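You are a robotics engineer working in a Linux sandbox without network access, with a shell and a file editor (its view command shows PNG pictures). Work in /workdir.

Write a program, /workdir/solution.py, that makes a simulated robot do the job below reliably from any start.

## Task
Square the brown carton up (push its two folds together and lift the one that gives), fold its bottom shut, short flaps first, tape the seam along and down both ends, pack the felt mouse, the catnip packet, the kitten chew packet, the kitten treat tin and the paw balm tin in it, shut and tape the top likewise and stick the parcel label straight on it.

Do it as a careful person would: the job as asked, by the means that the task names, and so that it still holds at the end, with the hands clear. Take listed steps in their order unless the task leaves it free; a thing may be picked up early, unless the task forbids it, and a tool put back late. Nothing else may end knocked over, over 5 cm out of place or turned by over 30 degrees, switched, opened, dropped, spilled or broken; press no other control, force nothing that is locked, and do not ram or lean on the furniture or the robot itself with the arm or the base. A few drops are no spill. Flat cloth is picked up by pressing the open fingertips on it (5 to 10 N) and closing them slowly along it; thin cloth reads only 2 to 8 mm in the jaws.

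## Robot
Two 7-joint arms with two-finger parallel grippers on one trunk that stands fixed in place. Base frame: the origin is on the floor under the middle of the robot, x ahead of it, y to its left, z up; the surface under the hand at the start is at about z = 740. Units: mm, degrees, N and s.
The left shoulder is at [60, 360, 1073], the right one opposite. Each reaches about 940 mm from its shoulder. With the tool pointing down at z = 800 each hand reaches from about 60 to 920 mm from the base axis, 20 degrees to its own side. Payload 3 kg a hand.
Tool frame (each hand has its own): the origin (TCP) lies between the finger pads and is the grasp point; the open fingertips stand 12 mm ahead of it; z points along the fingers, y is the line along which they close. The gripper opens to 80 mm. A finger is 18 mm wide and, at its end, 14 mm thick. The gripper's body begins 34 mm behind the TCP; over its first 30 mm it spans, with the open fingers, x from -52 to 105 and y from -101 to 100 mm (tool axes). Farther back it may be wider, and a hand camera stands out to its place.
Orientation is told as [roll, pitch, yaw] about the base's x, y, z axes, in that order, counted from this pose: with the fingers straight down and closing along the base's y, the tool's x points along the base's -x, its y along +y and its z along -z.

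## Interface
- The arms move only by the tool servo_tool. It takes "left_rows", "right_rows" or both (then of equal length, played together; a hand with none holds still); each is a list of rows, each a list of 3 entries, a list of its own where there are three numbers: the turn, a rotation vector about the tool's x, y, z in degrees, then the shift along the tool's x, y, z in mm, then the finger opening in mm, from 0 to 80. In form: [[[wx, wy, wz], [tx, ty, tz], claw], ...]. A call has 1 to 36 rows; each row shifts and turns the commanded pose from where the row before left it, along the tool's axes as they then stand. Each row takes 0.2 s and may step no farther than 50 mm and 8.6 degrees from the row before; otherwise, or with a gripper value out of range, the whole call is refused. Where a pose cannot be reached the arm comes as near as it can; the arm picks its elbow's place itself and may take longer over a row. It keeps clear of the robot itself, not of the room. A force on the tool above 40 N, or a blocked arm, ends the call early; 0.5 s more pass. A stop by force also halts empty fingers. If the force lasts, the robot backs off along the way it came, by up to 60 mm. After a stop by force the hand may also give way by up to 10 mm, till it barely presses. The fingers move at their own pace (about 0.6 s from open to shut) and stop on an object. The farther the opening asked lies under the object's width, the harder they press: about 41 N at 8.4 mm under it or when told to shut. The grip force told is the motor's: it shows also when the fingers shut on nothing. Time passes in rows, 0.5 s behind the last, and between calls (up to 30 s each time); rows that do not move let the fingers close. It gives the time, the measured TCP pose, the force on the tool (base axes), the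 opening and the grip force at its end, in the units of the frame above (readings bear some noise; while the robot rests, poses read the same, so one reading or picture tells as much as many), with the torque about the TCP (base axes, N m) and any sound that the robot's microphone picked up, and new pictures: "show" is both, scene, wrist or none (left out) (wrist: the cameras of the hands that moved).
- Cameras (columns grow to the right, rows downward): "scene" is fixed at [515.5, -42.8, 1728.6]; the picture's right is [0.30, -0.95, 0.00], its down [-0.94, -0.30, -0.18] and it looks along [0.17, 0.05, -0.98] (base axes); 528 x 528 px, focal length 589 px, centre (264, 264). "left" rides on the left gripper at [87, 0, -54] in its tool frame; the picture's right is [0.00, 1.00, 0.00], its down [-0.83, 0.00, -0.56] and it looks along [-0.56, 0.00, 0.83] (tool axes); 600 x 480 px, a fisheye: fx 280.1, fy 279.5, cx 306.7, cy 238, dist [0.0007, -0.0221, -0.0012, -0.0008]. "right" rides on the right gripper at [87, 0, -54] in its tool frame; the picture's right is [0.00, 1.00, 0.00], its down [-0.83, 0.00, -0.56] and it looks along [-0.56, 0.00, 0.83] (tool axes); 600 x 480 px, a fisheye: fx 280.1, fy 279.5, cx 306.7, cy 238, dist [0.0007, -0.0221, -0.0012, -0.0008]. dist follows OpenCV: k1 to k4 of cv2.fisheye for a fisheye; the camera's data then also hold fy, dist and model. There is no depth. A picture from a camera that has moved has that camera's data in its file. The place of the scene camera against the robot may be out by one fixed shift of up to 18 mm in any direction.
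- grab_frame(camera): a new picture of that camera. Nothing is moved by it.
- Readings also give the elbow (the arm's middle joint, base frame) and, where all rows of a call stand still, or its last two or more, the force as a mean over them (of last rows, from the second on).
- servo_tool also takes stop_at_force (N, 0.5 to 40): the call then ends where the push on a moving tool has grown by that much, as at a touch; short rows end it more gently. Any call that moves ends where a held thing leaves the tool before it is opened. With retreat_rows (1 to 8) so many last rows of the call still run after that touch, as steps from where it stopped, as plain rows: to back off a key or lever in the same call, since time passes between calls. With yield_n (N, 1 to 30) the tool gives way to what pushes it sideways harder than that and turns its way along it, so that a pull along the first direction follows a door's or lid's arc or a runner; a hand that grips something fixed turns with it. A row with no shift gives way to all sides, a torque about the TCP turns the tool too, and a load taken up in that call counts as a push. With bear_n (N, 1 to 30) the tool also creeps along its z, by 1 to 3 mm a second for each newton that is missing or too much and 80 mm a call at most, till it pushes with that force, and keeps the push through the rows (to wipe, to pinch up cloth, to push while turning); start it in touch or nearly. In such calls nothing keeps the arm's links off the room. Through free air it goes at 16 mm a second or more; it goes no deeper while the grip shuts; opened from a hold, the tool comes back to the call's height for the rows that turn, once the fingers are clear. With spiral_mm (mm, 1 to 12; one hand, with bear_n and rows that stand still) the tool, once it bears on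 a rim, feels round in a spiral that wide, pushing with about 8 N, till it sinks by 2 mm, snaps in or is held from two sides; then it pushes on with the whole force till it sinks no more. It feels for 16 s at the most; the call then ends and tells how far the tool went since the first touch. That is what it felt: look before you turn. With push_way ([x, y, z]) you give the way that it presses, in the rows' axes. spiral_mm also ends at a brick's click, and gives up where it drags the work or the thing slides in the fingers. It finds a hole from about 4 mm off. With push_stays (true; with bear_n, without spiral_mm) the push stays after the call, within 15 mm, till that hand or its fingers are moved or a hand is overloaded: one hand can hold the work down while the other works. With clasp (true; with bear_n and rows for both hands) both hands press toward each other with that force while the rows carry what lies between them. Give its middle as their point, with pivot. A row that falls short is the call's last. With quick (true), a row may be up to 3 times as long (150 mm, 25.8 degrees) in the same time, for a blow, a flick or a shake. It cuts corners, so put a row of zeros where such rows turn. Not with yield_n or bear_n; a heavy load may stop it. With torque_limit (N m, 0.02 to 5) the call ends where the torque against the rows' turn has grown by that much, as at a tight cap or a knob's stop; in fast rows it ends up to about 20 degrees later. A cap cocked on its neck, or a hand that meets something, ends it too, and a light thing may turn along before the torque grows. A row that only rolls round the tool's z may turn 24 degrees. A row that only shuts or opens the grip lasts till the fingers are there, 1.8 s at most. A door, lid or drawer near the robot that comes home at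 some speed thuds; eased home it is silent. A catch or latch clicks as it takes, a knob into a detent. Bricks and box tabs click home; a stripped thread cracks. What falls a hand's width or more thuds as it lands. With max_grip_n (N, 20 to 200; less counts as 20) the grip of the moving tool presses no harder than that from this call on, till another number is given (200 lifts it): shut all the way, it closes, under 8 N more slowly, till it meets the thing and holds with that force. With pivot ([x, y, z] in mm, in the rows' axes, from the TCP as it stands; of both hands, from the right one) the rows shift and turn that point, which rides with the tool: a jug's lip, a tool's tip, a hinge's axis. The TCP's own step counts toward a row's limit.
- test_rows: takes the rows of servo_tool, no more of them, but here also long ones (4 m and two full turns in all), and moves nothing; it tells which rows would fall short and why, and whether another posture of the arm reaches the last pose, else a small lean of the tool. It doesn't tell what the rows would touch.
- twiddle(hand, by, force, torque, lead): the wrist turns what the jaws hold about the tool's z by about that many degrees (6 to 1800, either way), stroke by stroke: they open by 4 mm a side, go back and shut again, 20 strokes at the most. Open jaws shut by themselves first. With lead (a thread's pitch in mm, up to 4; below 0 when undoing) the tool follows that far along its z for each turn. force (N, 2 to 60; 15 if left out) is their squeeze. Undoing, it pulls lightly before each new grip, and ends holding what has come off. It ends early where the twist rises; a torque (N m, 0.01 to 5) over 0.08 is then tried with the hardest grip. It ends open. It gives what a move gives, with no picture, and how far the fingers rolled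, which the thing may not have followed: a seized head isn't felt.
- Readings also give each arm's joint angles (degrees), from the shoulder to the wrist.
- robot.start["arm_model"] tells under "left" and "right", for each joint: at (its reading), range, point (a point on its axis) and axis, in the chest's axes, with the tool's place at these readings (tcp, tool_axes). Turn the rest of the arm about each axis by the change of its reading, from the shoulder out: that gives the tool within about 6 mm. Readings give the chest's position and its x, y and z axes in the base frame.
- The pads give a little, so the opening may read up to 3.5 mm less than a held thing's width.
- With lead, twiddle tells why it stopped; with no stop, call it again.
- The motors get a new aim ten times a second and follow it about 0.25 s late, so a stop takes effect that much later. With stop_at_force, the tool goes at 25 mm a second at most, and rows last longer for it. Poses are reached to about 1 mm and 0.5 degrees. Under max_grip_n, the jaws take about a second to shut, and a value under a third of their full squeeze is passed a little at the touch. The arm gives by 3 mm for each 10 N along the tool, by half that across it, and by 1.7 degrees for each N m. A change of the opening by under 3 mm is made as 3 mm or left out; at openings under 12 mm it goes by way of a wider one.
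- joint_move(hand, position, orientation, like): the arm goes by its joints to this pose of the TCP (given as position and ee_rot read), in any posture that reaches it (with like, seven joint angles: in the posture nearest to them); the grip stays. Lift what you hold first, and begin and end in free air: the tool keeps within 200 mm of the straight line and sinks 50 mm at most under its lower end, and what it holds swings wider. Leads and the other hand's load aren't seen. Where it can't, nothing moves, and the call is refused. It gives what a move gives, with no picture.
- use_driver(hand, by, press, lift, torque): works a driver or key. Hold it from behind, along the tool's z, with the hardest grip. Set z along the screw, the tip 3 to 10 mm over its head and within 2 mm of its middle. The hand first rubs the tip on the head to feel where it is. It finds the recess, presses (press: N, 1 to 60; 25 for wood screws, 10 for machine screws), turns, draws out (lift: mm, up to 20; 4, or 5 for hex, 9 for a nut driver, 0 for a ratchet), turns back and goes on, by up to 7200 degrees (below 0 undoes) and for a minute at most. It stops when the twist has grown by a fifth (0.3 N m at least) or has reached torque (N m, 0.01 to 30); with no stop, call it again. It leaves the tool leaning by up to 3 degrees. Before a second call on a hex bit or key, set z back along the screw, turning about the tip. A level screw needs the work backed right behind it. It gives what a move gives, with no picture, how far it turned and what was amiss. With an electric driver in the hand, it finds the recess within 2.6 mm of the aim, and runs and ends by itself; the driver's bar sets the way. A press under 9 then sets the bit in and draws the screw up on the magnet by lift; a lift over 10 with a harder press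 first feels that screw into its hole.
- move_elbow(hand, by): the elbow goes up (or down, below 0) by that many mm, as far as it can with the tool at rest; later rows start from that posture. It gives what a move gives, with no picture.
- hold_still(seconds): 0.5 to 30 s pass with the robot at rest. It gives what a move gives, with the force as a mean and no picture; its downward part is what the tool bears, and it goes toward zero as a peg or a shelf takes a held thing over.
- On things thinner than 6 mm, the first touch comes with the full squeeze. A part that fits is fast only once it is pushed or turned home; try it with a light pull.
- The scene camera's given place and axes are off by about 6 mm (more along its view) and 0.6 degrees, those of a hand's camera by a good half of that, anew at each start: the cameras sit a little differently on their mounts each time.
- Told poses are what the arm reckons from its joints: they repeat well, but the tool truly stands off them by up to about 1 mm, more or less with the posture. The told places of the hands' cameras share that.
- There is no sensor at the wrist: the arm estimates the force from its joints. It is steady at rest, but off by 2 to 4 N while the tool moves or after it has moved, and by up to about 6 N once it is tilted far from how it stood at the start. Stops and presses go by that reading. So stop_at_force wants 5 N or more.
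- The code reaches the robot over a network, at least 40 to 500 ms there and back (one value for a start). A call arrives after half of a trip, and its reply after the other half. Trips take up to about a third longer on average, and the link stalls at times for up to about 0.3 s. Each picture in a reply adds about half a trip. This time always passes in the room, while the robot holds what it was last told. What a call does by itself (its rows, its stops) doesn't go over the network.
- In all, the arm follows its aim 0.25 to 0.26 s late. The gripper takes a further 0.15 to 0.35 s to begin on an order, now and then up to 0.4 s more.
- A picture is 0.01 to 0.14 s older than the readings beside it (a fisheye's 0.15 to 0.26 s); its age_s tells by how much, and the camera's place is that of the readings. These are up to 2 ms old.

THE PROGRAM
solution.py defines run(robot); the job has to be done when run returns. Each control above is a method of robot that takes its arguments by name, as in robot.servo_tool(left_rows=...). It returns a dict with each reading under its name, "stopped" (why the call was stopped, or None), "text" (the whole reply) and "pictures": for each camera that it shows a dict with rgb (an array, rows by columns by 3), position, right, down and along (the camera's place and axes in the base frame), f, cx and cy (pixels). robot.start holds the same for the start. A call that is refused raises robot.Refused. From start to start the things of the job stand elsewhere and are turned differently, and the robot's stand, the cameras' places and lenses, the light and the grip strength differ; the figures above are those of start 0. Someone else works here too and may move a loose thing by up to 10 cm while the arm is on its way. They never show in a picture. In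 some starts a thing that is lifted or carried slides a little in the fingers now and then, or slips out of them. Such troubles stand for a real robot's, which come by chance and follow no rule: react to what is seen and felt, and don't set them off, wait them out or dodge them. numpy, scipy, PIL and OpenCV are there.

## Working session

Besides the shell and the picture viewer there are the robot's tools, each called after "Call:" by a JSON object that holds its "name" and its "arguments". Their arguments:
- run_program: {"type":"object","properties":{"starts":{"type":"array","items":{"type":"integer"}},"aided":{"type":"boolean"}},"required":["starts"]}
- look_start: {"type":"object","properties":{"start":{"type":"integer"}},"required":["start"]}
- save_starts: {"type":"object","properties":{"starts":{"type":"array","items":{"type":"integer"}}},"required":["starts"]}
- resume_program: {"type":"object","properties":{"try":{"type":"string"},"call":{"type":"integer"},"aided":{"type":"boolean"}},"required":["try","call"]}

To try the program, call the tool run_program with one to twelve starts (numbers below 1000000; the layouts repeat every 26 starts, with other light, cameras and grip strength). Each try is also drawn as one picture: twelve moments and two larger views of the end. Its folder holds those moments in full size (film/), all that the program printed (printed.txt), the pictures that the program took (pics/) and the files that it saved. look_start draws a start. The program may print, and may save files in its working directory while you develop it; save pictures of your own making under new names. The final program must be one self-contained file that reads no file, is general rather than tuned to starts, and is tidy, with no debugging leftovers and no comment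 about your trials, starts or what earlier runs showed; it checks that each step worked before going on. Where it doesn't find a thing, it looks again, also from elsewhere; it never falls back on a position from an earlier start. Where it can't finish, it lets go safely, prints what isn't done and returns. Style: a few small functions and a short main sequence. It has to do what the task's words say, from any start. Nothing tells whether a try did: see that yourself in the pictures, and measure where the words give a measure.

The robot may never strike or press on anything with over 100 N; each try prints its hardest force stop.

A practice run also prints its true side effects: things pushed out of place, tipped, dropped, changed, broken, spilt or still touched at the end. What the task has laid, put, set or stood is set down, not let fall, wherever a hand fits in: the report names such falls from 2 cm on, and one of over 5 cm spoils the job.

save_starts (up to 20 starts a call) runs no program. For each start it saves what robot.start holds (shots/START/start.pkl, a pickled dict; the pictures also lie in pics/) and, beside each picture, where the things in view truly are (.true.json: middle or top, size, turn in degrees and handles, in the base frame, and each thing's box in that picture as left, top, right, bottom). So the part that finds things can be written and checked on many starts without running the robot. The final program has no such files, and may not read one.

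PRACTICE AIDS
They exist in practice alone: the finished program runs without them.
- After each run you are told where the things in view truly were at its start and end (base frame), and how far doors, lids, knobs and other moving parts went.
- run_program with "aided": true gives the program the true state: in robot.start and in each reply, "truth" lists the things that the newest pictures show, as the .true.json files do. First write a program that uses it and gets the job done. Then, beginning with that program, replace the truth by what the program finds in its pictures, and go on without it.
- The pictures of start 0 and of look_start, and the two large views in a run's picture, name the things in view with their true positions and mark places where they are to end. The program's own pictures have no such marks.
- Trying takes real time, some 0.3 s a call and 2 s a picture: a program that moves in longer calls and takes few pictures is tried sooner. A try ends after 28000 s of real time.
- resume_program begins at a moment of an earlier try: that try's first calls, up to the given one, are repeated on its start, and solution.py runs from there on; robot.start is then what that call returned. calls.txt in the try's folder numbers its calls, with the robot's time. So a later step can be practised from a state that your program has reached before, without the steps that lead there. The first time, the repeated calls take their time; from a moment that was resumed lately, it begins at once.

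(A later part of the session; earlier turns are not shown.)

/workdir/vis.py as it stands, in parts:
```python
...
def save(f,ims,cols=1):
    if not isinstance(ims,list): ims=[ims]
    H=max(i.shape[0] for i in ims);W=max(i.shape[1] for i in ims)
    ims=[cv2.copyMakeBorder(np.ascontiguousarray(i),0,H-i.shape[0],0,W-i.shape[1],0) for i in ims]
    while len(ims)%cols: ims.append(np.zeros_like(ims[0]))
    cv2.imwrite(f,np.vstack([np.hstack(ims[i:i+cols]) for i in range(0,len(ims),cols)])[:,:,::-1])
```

```bash
cd /workdir && cat src/d_tape.py
```

```text
# The tape gun. Its frame lies in its roller: x toward the nose, y toward the roll.
GUN_GRIP = hand((-186, 33.5, -9), X * sin(12) - Z * cos(12), -X)
HUB, HANDLE, TAIL = np.array([(-102.5, 59, 25), (-229.5, 34.5, 0), (-282, 33.5, 11)])
GUN_ON_BOARD, GUN_WEIGHT, GIVE = 779.0, 3.0, 0.3
END = HALF_L + CARD / 2
BLUE = ((-2, 0.6), (-0.36, 2))
GUN_ASIDE = PLACE @ shift(-20, -200, 1010) @ turn(Y, 90) @ turn(X, 90) @ GUN_GRIP
OVER_GUN = hand((700, -430, 1000))


def gun_model(z, x, y, yaw):
    gun = level(x, y, z, yaw)
    edges, blocks = solid((gun @ frame(HANDLE), (64, 10, 13)))
    rings = ring(gun @ frame(HUB - Z), 55), ring(gun @ frame(HUB), 37.5), ring(gun @ shift(2.5, 1, 26), 12)
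    return np.vstack([edges, *rings]), blocks


def gun_board(gun):
    return gun @ shift(-136.5, 51, -44), (170, 80, 15)


def spot_gun(view, home, near):
    """The gun on its board or, once its home there is known, on the table. Hub and handle are blue, but for glare."""
    def blueness(gun):
        hub, handle = [view.shows(BLUE, apply(gun, points)).mean() for points in blue_parts]
        return (0.2 + hub) * handle

    blue_parts = HUB + CORNERS * (22, 22, 0), HANDLE + grid(range(-56, 57, 16), (0,), (13,))
    guns = [level(*patch[:2], GUN_ON_BOARD, yaw) @ shift(*-part[:2]) for part in (HUB, HANDLE)
            for patch in view.patches(BLUE, GUN_ON_BOARD + part[2])[:3] for yaw in range(-180, 180, 3)]
    guns = near + sorted(filter(blueness, guns), key=blueness, reverse=True)[:20]
    if not guns:
        return None
    z = GUN_ON_BOARD - 10 * (home is not None and gap([apply(guns[0], HUB) - 64 * Z], [gun_board(home)]) > 0)
    (x, y, yaw), quality = best_fit([view], partial(gun_model, z), map(spot, guns), (5, 7, 4))
    QUALITY[0] = quality  # DEV
    gun = level(x, y, z, yaw)
    return gun if quality > (0.2 if blueness(gun) > 0.1 else 0.28) else None


def see_gun(arms, home=None, near=()):
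    return find(arms, 'tape gun', lambda views: spot_gun(views[0], home, list(near)), ('right',))


def seek_gun(arms, home):
    arms.jump('right', OVER_GUN, POSTURE['right gun'])
    arms.jaws('right', 55)
    return see_gun(arms, home)


def has_gun(arms):
    return arms.holds('right') and arms.width('right') > 10


def draw_gun_near(arms, gun):
    """Press on the hub of a gun that lies out of reach, leaning no more than need be, and slide it nearer."""
    def on_hub(point):
        poses = [hand(point, -Z * cos(lean) - way * sin(lean), -way, BACK_EDGE) for lean in range(4, 45, 4)]
        return min(poses, key=partial(overreach, 'right'))

    way, hold = to_shoulder('right', gun @ GUN_GRIP), arms.aim['left']
    start, end = [on_hub(apply(gun, HUB) + far * way) for far in (0, overreach('right', gun @ GUN_GRIP) + 15)]
    arms.travel('right', frame(70 * way + 200 * Z) @ start, 44)
    arms.go(20, right=shift(z=20) @ start)
    arms.touch('right', 40, 3)
    arms.move(2, left=hold)  # The stop at the touch also eases the hand that holds the flaps down.
    show(arms, 'on hub %s' % start[:3, 3], ('right',), q=True)  # DEV
    arms.move(4, right=shift(z=(arms.aim['right'] - start)[2, 3]) @ end)
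    show(arms, 'drawn', ('right',), q=True)  # DEV
    arms.nudge(right=200 * Z)
    arms.travel('right', OVER_GUN)


def gun_in_reach(arms, work, place):
    """Find the gun. To get at one that lies far off, the carton has to leave its place for a while."""
    gun = seek_gun(arms, work.gun)
    if not overreach('right', gun @ GUN_GRIP):
        return gun
    slide_carton(arms, work, PLACE @ shift(-40, 40, place[2, 3]))
    for _ in range(3):
        if overreach('right', gun @ GUN_GRIP):
            draw_gun_near(arms, gun)
            gun = seek_gun(arms, work.gun)
    slide_carton(arms, work, place)
    return seek_gun(arms, work.gun)


def gun_seat(arms):
    """How far the held gun's roller sags, going by the handle's edges, and how much of its place the handle fills."""
    def model(y, z, pitch):
        return apply(tail @ shift(0, y, z) @ turn(Y, pitch), edges), ()

    view, tail = look(arms, 'right'), arms.pose('right') @ inverse(GUN_GRIP) @ frame(TAIL)
    edges = grid(range(0, 60, 6), (-10, 10), (0,))[:, None] + (0 * X, 6 * X)
    (y, z, pitch), _ = best_fit([view], model, CORNERS * 2, (2, 2, 2))
    points = apply(tail, grid(range(-4, 25), (-7, 0, 7), (0,)))
    red, _, blue = view.tones(points)[view.sees(points)].T
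    seat = np.array([-z - TAIL[0] * sin(pitch), np.mean(red < np.maximum(blue - 0.25, np.log(30)))])
    report(arms, 'seat', np.array([y, z, pitch, seat[0], 100 * seat[1]]))  # DEV
    return seat


def keeps_seat(arms, seat):
    return (np.abs(gun_seat(arms) - seat) < (11, 0.2)).all()


def swing_gun_home(arms, home):
    """Bring the gun over its place by the joints, which unwinds the arm."""
    with suppress(Trouble):
        arms.move(20, right=within_reach('right', shift(z=1220 - arms.aim['right'][2, 3]) @ arms.aim['right']))
    arms.jump('right', shift(z=380) @ home @ GUN_GRIP, POSTURE['down'])


def take_gun(arms, gun, home):
    """Lift the gun by its handle, and tell how it sat in the fingers as they shut."""
    def above(gun, z):
        return within_reach('right', shift(z=z) @ gun @ GUN_GRIP, 5)

    def hover(gun):
        if arms.aim['right'][2, 3] > gun[2, 3] + 150:
            arms.travel('right', above(gun, 210))
        arms.go(right=above(gun, 110))

    gun = home_in(gun, hover, lambda gun: see_gun(arms, home, [gun]))
    arms.go(right=above(gun, 50))
    arms.move(15, right=gun @ GUN_GRIP)
    if not 18 < arms.jaws('right', 0, grip=200) < 26:
        raise Trouble('the tape gun is not in the fingers')
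    seat = gun_seat(arms)
    arms.move(10, right=above(gun, 60))
    arms.move(right=above(gun, 290))
    if not is_at(gun, home, 140):
        swing_gun_home(arms, home)
    return seat


def put_gun_back(arms, home):
    grip = home @ GUN_GRIP
    show(arms, 'gun away', ('right',), q=True)  # DEV
    try:
        arms.move(right=shift(z=280) @ grip)
    except Trouble:
        swing_gun_home(arms, home)
    show(arms, 'gun over', ('right',), q=True)  # DEV
    arms.move(20, right=shift(z=45) @ grip)
    arms.move(3, feel=7, right=shift(z=-2) @ grip)
    arms.jaws('right', 55)
    arms.nudge(right=150 * Z)


def roller(box, x, z, pitch, y=0):
    """The hand that holds the gun's roller at a place counted from the middle of the seam."""
    return box @ shift(x, y, CARD / 2 + z) @ turn(Y, 90 - pitch) @ turn(X, 90) @ GUN_GRIP


def lead_roller(arms, box, *keys, step=5):
    """Lead the roller through the keys, and tell by how much it is held back from the last along the seam."""
    arms.heard = ''  # DEV
    arms.move(step, right=[roller(box, *key) for key in keys])
    back = inverse(box) @ (arms.pose('right') - arms.aim['right']) @ inverse(GUN_GRIP)
    print('  roller', np.array(keys[-1]), back[:3, 3], 'F', arms.force('right'), arms.last['right_moment'], 'w', arms.width('right'), arms.heard[6:], np.round(arms.last['right_joint angles']).astype(int))  # DEV
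    return back[0, 3]


def roll_on_top(arms, box, stops, z):
    """Roll from stop to stop, and trim the roller's height for an even push. Gives the last height."""
    for x in stops:
        lead_roller(arms, box, (x, z, 0), step=8)
        push = (arms.force('right')[2] + GUN_WEIGHT + (arms.pose('right') - arms.aim['right'])[2, 3] / GIVE) / 2
        if 0 < x < 100 and push < 4:
            raise Trouble('the roller has lost the carton')
        z += np.clip((11 - push) * -GIVE, -3.5, 2)
    return z


def roll_on_wall(arms, box, side, pitch, z, last):
    """Press till the arm gives or the gun begins to prise the jaws open, and keep that up while rolling."""
    x, width = END + 18, arms.width('right')
    free = lead_roller(arms, box, (side * x, z, pitch))
    while side * (last - z) > 0:
        back = side * (lead_roller(arms, box, (side * x, z, pitch), step=4) - free)
        firm = back > 2.8 or arms.width('right') > width + 0.5
        x, z = x - np.clip(3.8 - back, 0, 1 if firm else 2.5), z + side * (7 if firm else 0.5)
        if x < END - 8:
            raise Trouble("the roller does not meet the carton's end")
    lead_roller(arms, box, (side * x, last, pitch), step=4)
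    return x


def bring_gun(arms, work, place):
    """Bring the roller behind the carton. A gun that has slid in the fingers is put back and taken anew."""
    for _ in range(3):
        seat = take_gun(arms, gun_in_reach(arms, work, place), work.gun)
        way = [roller(work.carton.frame, *key) for key in ((150, 90, 0), (138, -5, -25), (133, -38, -46))]
        arms.go(right=way[0])
        if keeps_seat(arms, seat):
            arms.go(right=way[1:])
            if keeps_seat(arms, seat):
                return
            arms.go(20, right=way[1::-1])
        print('The tape gun has slid in the fingers.')
        hold = arms.aim['left']
        put_gun_back(arms, work.gun)
        arms.move(2, left=hold)  # Setting the gun down eases the hand on the flaps too.
    raise Trouble('the tape gun does not keep its seat in the fingers')


def tape_far_end(arms, box):
    """Roll up the far wall and onto the seam. Gives the roller's height."""
    x = roll_on_wall(arms, box, 1, -46, -38, -9)
    lead_roller(arms, box, (x + 4, 0, -46), (x + 3, 11, -46), (END, 17, -40), (END - 6, 17, -5))
    z = roll_on_top(arms, box, [END - 10] * 3 + [70], 11)
    lead_roller(arms, box, (64, z + 7, 0))
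    return z


def tape_near_end(arms, box, z):
    """Roll down the near wall, while the left hand holds the carton, and tear the tape off."""
    lead_roller(arms, box, (-END + 2, z + 6, 10), (-END - 8, z + 5, 30), (-END - 18, 10, 52),
                (-END - 22, -2, 52), (-END - 22, -14, 52))
    hold = box @ hand((35, 0, CARD / 2), -Z, Y, TIP)
    try:
        arms.go(left=[shift(z=45) @ hold, shift(z=8) @ hold])
        arms.touch('left', 20, 4.5)
        show(arms, 'hold')  # DEV
        roll_on_wall(arms, box, -1, 52, -15, -42)
    finally:
        lead_roller(arms, box, (-END - 35, -42, 52), (-END - 48, -10, 40, -25), (-END - 48, 35, 24, -105), step=25)


def tape_seam(arms, work):
    """Lay one strip from the far wall to the near one. The left hand holds the flaps till the tape does."""
    box = work.carton.frame
    z = tape_far_end(arms, box)
    way = (628 - box[0, 3]) / box[0, 0] * box[:3, 0]  # The gun can only get at the near end farther off.
    arms.nudge(4, left=way + 3 * unit(way), right=way)
    box = frame(way) @ box
    work.carton, aside = work.carton._replace(frame=box), box @ hand((30, 230, 110), -Z, Y)
    print('   expected', spot(box)); peek(arms, 'shifted', ('left',))  # DEV
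    z = roll_on_top(arms, box, [56, 32], z)
    arms.nudge(10, left=30 * Z)
    arms.go(left=[box @ hand((-60, 110, 70)), aside])
    tape_near_end(arms, box, roll_on_top(arms, box, [-10, -60, -END + 6], z))
    arms.nudge(20, left=50 * Z)
    arms.go(left=aside)
    arms.go(right=roller(box, -60, 90, 0, -180))


def bare_places(arms, box):
    """Look at both ends of the carton; gives its frame and the parts of the seam that have no tape."""
    def taped(view, points, aside):
        tone = [view.tones(apply(box, points + y * Y)) for y in (-aside, aside, -55, 55)]
        yellow = [part[:, 1] - part[:, 2] for part in tone]
        print('    tape', np.minimum(*yellow[:2]) - np.minimum(*yellow[2:]) * 1)  # DEV
        return (np.minimum(*yellow[:2]) - np.minimum(*yellow[2:]) > 0.2).all()

    arms.travel('left', box @ hand((-110, 0, 70), -Z, -X), 80)
    arms.travel('right', box @ hand((110, 0, 70), -Z, X), 80)
    box, bare = see_parcel(arms, box, HANDS), []
    for h, end, name in (('left', -1, 'near'), ('right', 1, 'far')):
        view = look(arms, h)
        if not taped(view, grid(end * np.arange(0, 101, 20), (0,), (CARD / 2,)), 9):
            bare.append('the %s half of the seam' % name)
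        if not taped(view, grid((end * END,), (0,), (-12, -22, -32)), 5):
            bare.append('the %s end' % name)
    return box, bare


def shut_and_tape(arms, work):
    carton, work.carton = work.carton, work.carton._replace(flaps=(OPEN, *PART_SHUT, SHUT))
    work.carton = work.carton._replace(frame=shut_flaps(arms, carton), skew=None)
    place = taping_place(look(arms, 'right'), carton.frame[2, 3])
    print('   goal', spot(place))  # DEV
    slide_carton(arms, work, place)
    bring_gun(arms, work, place)
    tape_seam(arms, work)
    put_gun_back(arms, work.gun)
    box, bare = bare_places(arms, work.carton.frame)
    work.carton = work.carton._replace(frame=box)
    if bare:
        raise Trouble('there is no tape on ' + ' and '.join(bare))
```

```bash
cd /workdir && for s in 1018 1019 1020; do echo == $s; cat runs/129_start$s/printed.txt; ls runs/129_start$s/pics | grep png | tr '\n' ' '; echo; done
```

```text
== 1018
While trying to shut and tape its bottom: there is no tape on the near end.
While trying to shut and tape its bottom: the long flaps are not held shut.
While trying to shut and tape its bottom: there is no tape on the near end.
While trying to shut and tape its bottom: the long flaps are not held shut.
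While trying to shut and tape its bottom: there is no tape on the near end.
While trying to shut and tape its bottom: the long flaps are not held shut.
While trying to shut and tape its bottom: there is no tape on the near end.
Not done: shut and tape its bottom, lay it over, stand it upright, pack the felt mouse, pack the catnip packet, pack the kitten chew packet, pack the kitten treat tin, pack the paw balm tin, shut and tape its top, stick the label on.
000_left.png 000_right.png 000_scene.png 002_left.png 003_right.png 006_left.png 007_right.png 008_left.png 009_right.png 010_left.png 013_left.png 014_right.png 017_left.png 018_right.png 040_left.png 041_right.png 043_left.png 044_right.png 058_right.png 059_left.png 071_left.png 078_right.png 086_left.png 094_left.png 097_left.png 104_right.png 105_left.png 106_right.png 110_right.png 113_right.png 119_right.png 124_right.png 126_right.png 186_left.png 187_right.png 188_left.png 189_right.png 197_left.png 200_right.png 204_left.png 208_left.png 215_right.png 216_left.png 224_left.png 228_right.png 232_left.png 235_left.png 242_right.png 243_left.png 244_right.png 250_right.png 251_left.png 254_right.png 257_right.png 262_right.png 267_right.png 269_right.png 324_left.png 325_right.png 326_left.png 327_right.png 335_left.png 338_right.png 342_left.png 346_left.png 352_right.png 353_left.png 362_left.png 365_right.png 369_left.png 372_left.png 379_right.png 380_left.png 381_right.png 386_right.png 387_left.png 390_right.png 393_right.png 398_right.png 403_right.png 405_right.png 461_left.png 462_right.png 463_left.png 464_right.png 472_left.png 475_right.png 479_left.png 482_left.png 489_right.png 490_left.png 498_left.png 501_right.png 505_left.png 508_left.png 515_right.png 516_left.png 517_right.png 522_right.png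 523_left.png 526_right.png 529_right.png 534_right.png 538_right.png 541_right.png 595_left.png 596_right.png 597_left.png 598_right.png 
== 1019
While trying to shut and tape its bottom: there is no tape on the near end.
While trying to shut and tape its bottom: the long flaps are not held shut.
While trying to shut and tape its bottom: the long flaps are not held shut.
While trying to pack the paw balm tin: the paw balm tin is not well in the fingers.
The parcel is done.
000_left.png 000_right.png 000_scene.png 002_left.png 003_right.png 005_left.png 007_right.png 008_left.png 009_right.png 010_left.png 013_left.png 014_right.png 017_left.png 018_right.png 028_left.png 029_right.png 052_left.png 053_right.png 055_left.png 056_right.png 069_right.png 070_left.png 082_left.png 088_right.png 096_left.png 105_left.png 107_left.png 114_right.png 115_left.png 116_right.png 122_right.png 123_left.png 127_right.png 130_right.png 136_right.png 140_right.png 143_right.png 204_left.png 205_right.png 206_left.png 207_right.png 215_left.png 218_right.png 222_left.png 226_left.png 232_right.png 233_left.png 242_left.png 246_right.png 250_left.png 253_left.png 260_right.png 261_left.png 270_left.png 273_right.png 277_left.png 280_left.png 287_right.png 288_left.png 289_right.png 294_right.png 295_left.png 299_right.png 302_right.png 307_right.png 311_right.png 313_right.png 371_left.png 372_right.png 373_left.png 374_right.png 377_left.png 378_right.png 392_left.png 402_right.png 403_left.png 414_left.png 418_left.png 428_left.png 441_left.png 442_left.png 445_left.png 450_left.png 459_left.png 463_left.png 464_left.png 477_left.png 478_left.png 481_left.png 485_left.png 495_left.png 499_left.png 500_left.png 508_left.png 509_left.png 512_left.png 516_left.png 526_left.png 539_left.png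 540_left.png 543_left.png 547_left.png 562_left.png 563_left.png 565_left.png 566_left.png 568_left.png 572_left.png 582_left.png 591_left.png 592_left.png 594_left.png 599_right.png 606_left.png 613_left.png 615_left.png 621_right.png 622_left.png 623_right.png 628_right.png 629_left.png 632_right.png 636_right.png 641_right.png 645_right.png 647_right.png 701_left.png 702_right.png 703_left.png 704_right.png 707_left.png 720_left.png 722_right.png 740_right.png 741_right.png 
== 1020
While trying to shut and tape its bottom: there is no tape on the near end.
While trying to shut and tape its bottom: there is no tape on the near end.
While trying to shut and tape its bottom: there is no tape on the near end.
While trying to shut and tape its bottom: there is no tape on the near end.
While trying to shut and tape its bottom: there is no tape on the near end.
While trying to shut and tape its bottom: there is no tape on the near end.
While trying to shut and tape its bottom: there is no tape on the near end.
Not done: shut and tape its bottom, lay it over, stand it upright, pack the felt mouse, pack the catnip packet, pack the kitten chew packet, pack the kitten treat tin, pack the paw balm tin, shut and tape its top, stick the label on.
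000_left.png 000_right.png 000_scene.png 002_left.png 003_right.png 005_left.png 006_right.png 008_left.png 009_right.png 010_left.png 013_left.png 014_right.png 025_left.png 026_right.png 048_left.png 049_right.png 052_left.png 053_right.png 066_right.png 067_left.png 079_left.png 085_right.png 093_left.png 102_left.png 104_left.png 111_right.png 112_left.png 113_right.png 119_right.png 120_left.png 123_right.png 127_right.png 132_right.png 137_right.png 139_right.png 199_left.png 200_right.png 201_left.png 203_right.png 210_left.png 214_right.png 218_left.png 221_left.png 228_right.png 229_left.png 230_right.png 236_right.png 237_left.png 240_right.png 243_right.png 248_right.png 253_right.png 255_right.png 310_left.png 311_right.png 312_left.png 313_right.png 321_left.png 324_right.png 328_left.png 332_left.png 338_right.png 339_left.png 340_right.png 345_right.png 346_left.png 350_right.png 353_right.png 358_right.png 362_right.png 364_right.png 419_left.png 420_right.png 421_left.png 422_right.png 429_left.png 432_right.png 437_left.png 440_left.png 446_right.png 447_left.png 448_right.png 453_right.png 454_left.png 458_right.png 461_right.png 466_right.png 470_right.png 472_right.png 526_left.png 527_right.png 528_left.png 529_right.png 537_left.png 540_right.png 544_left.png 547_left.png 553_right.png 554_left.png 555_right.png 561_right.png 562_left.png 565_right.png 568_right.png 573_right.png 577_right.png 579_right.png 633_left.png 634_right.png 635_left.png 636_right.png 643_left.png 646_right.png 650_left.png 653_left.png 660_right.png 661_left.png 662_right.png 667_right.png 668_left.png 671_right.png 674_right.png 679_right.png 683_right.png 685_right.png 741_left.png 742_right.png 743_left.png 744_right.png 751_left.png 754_right.png 758_left.png 762_left.png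 768_right.png 769_left.png 770_right.png 775_right.png 776_left.png 779_right.png 782_right.png 787_right.png 791_right.png 793_right.png 849_left.png 850_right.png 851_left.png 852_right.png 
```

```bash
cd /workdir && cat > /tmp/mm.py <<'E'
import sys
from PIL import Image, ImageDraw
cols=int(sys.argv[1]); sc=float(sys.argv[2]); fs=sys.argv[3:]
ims=[]
for f in fs:
    r,s,n=f.split(':')
    im=Image.open('runs/%s_start%s/pics/%s.png'%(r,s,n)).convert('RGB')
    im=im.resize((int(im.width*sc),int(im.height*sc)),Image.LANCZOS)
    ImageDraw.Draw(im).text((4,4),f,fill=(255,0,0))
    ims.append(im)
w,h=ims[0].size
M=Image.new('RGB',(w*cols,h*((len(ims)+cols-1)//cols)))
for i,im in enumerate(ims): M.paste(im,((i%cols)*w,(i//cols)*h))
M.save('v/a.png')
E
cp /tmp/mm.py mm.py; python3 mm.py 3 1 129:1018:188_left 129:1019:206_left 129:1020:201_left 129:1018:597_left 129:1019:373_left 129:1020:851_left
```

```text
(no output)
```

View /workdir/v/a.png

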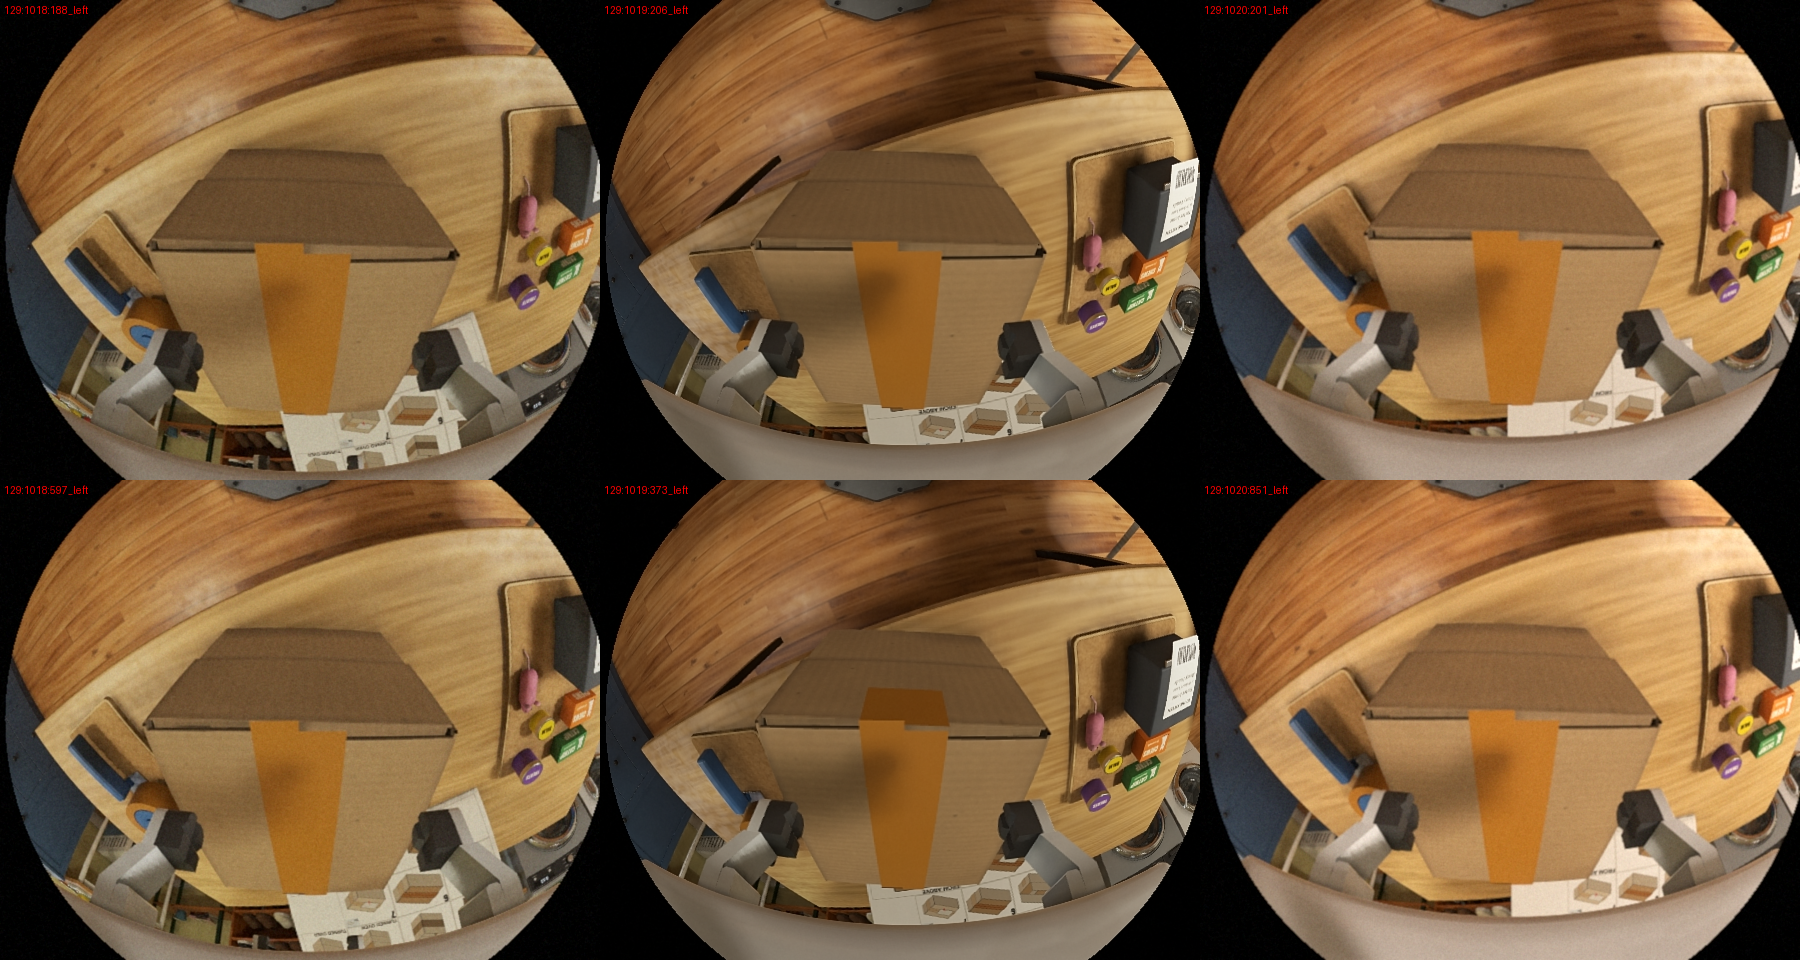

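```bash
cd /workdir && ls runs/129_start1020; sed -n 165,196p runs/129_start1020/calls.txt | cut -c1-260; echo; sed -n 152,184p runs/129_start1018/calls.txt | cut -c1-200; cat rs.py; cat b.sh
```

```text
calls.txt
film
film.png
pics
printed.txt
solution.py
165 334.5 s servo_tool
166 334.6 s grab_frame
167 334.8 s grab_frame
168 337.5 s grab_frame
169 337.7 s grab_frame
170 338.6 s servo_tool
171 340.6 s servo_tool
172 342.7 s joint_move
173 344.5 s servo_tool
174 348.5 s joint_move
175 352.6 s servo_tool
176 352.7 s grab_frame
177 356.8 s servo_tool
178 359.4 s servo_tool
179 359.6 s grab_frame
180 362.1 s servo_tool
181 365.0 s joint_move
182 367.6 s servo_tool
183 367.7 s grab_frame
184 371.1 s servo_tool
185 375.1 s servo_tool
186 375.3 s grab_frame
187 377.4 s servo_tool
188 382.2 s servo_tool
189 383.2 s servo_tool
190 385.5 s servo_tool
191 388.5 s servo_tool
192 388.6 s grab_frame
193 388.9 s grab_frame
194 390.5 s grab_frame
195 393.2 s servo_tool
196 395.2 s servo_tool

152 344.0 s servo_tool
153 344.4 s grab_frame
154 344.9 s grab_frame
155 345.7 s grab_frame
156 346.2 s grab_frame
157 347.5 s servo_tool
158 350.7 s servo_tool
159 354.2 s joint_move
160 356.2 s servo_tool
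161 360.4 s joint_move
162 365.3 s servo_tool
163 365.6 s grab_frame
164 370.7 s servo_tool
165 373.5 s servo_tool
166 373.8 s grab_frame
167 376.7 s servo_tool
168 379.8 s joint_move
169 382.6 s servo_tool
170 382.9 s grab_frame
171 389.2 s servo_tool
172 393.5 s servo_tool
173 393.9 s grab_frame
174 396.2 s servo_tool
175 401.5 s servo_tool
176 402.8 s servo_tool
177 405.9 s servo_tool
178 410.0 s servo_tool
179 410.3 s grab_frame
180 410.9 s grab_frame
181 414.8 s servo_tool
182 416.2 s servo_tool
183 417.9 s servo_tool
184 420.6 s joint_move
#!/usr/bin/env python3
# rs.py run count [extra.py] -> solution.py that goes on from that step's checkpoint
import sys,base64,os
d=open('runs/%s/ck%s.pkl'%(sys.argv[1].replace('_','_start'),sys.argv[2]),'rb').read()
s=open('src/z_main.py').read()
s=s.replace('range(7)','range(%s)'%os.environ.get('T','7'))
s=s.replace("    while steps and insist","""    import base64; name, state, arms.camera_offset, arms.claw = pickle.loads(base64.b64decode(%r))
    vars(work).update(state)
    if 'carton' in state: work.carton = Carton(*state['carton'])
    if 'tube' in state: work.tube = Tube(*state['tube'])
    steps = steps[[n for n, _ in steps].index(name):][:%s]
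    while steps and insist"""%(base64.b64encode(d),os.environ.get('N','99')))
if len(sys.argv)>3: s+='\n'+open(sys.argv[3]).read()
open('t_x.py','w').write(s); os.system('sh b.sh t_x.py')
cat src/a_base.py src/dev.py $(ls src/[b-y]_*.py) ${1:-src/z_main.py} > solution.py; python3 -c "import ast;ast.parse(open('solution.py').read())"
```

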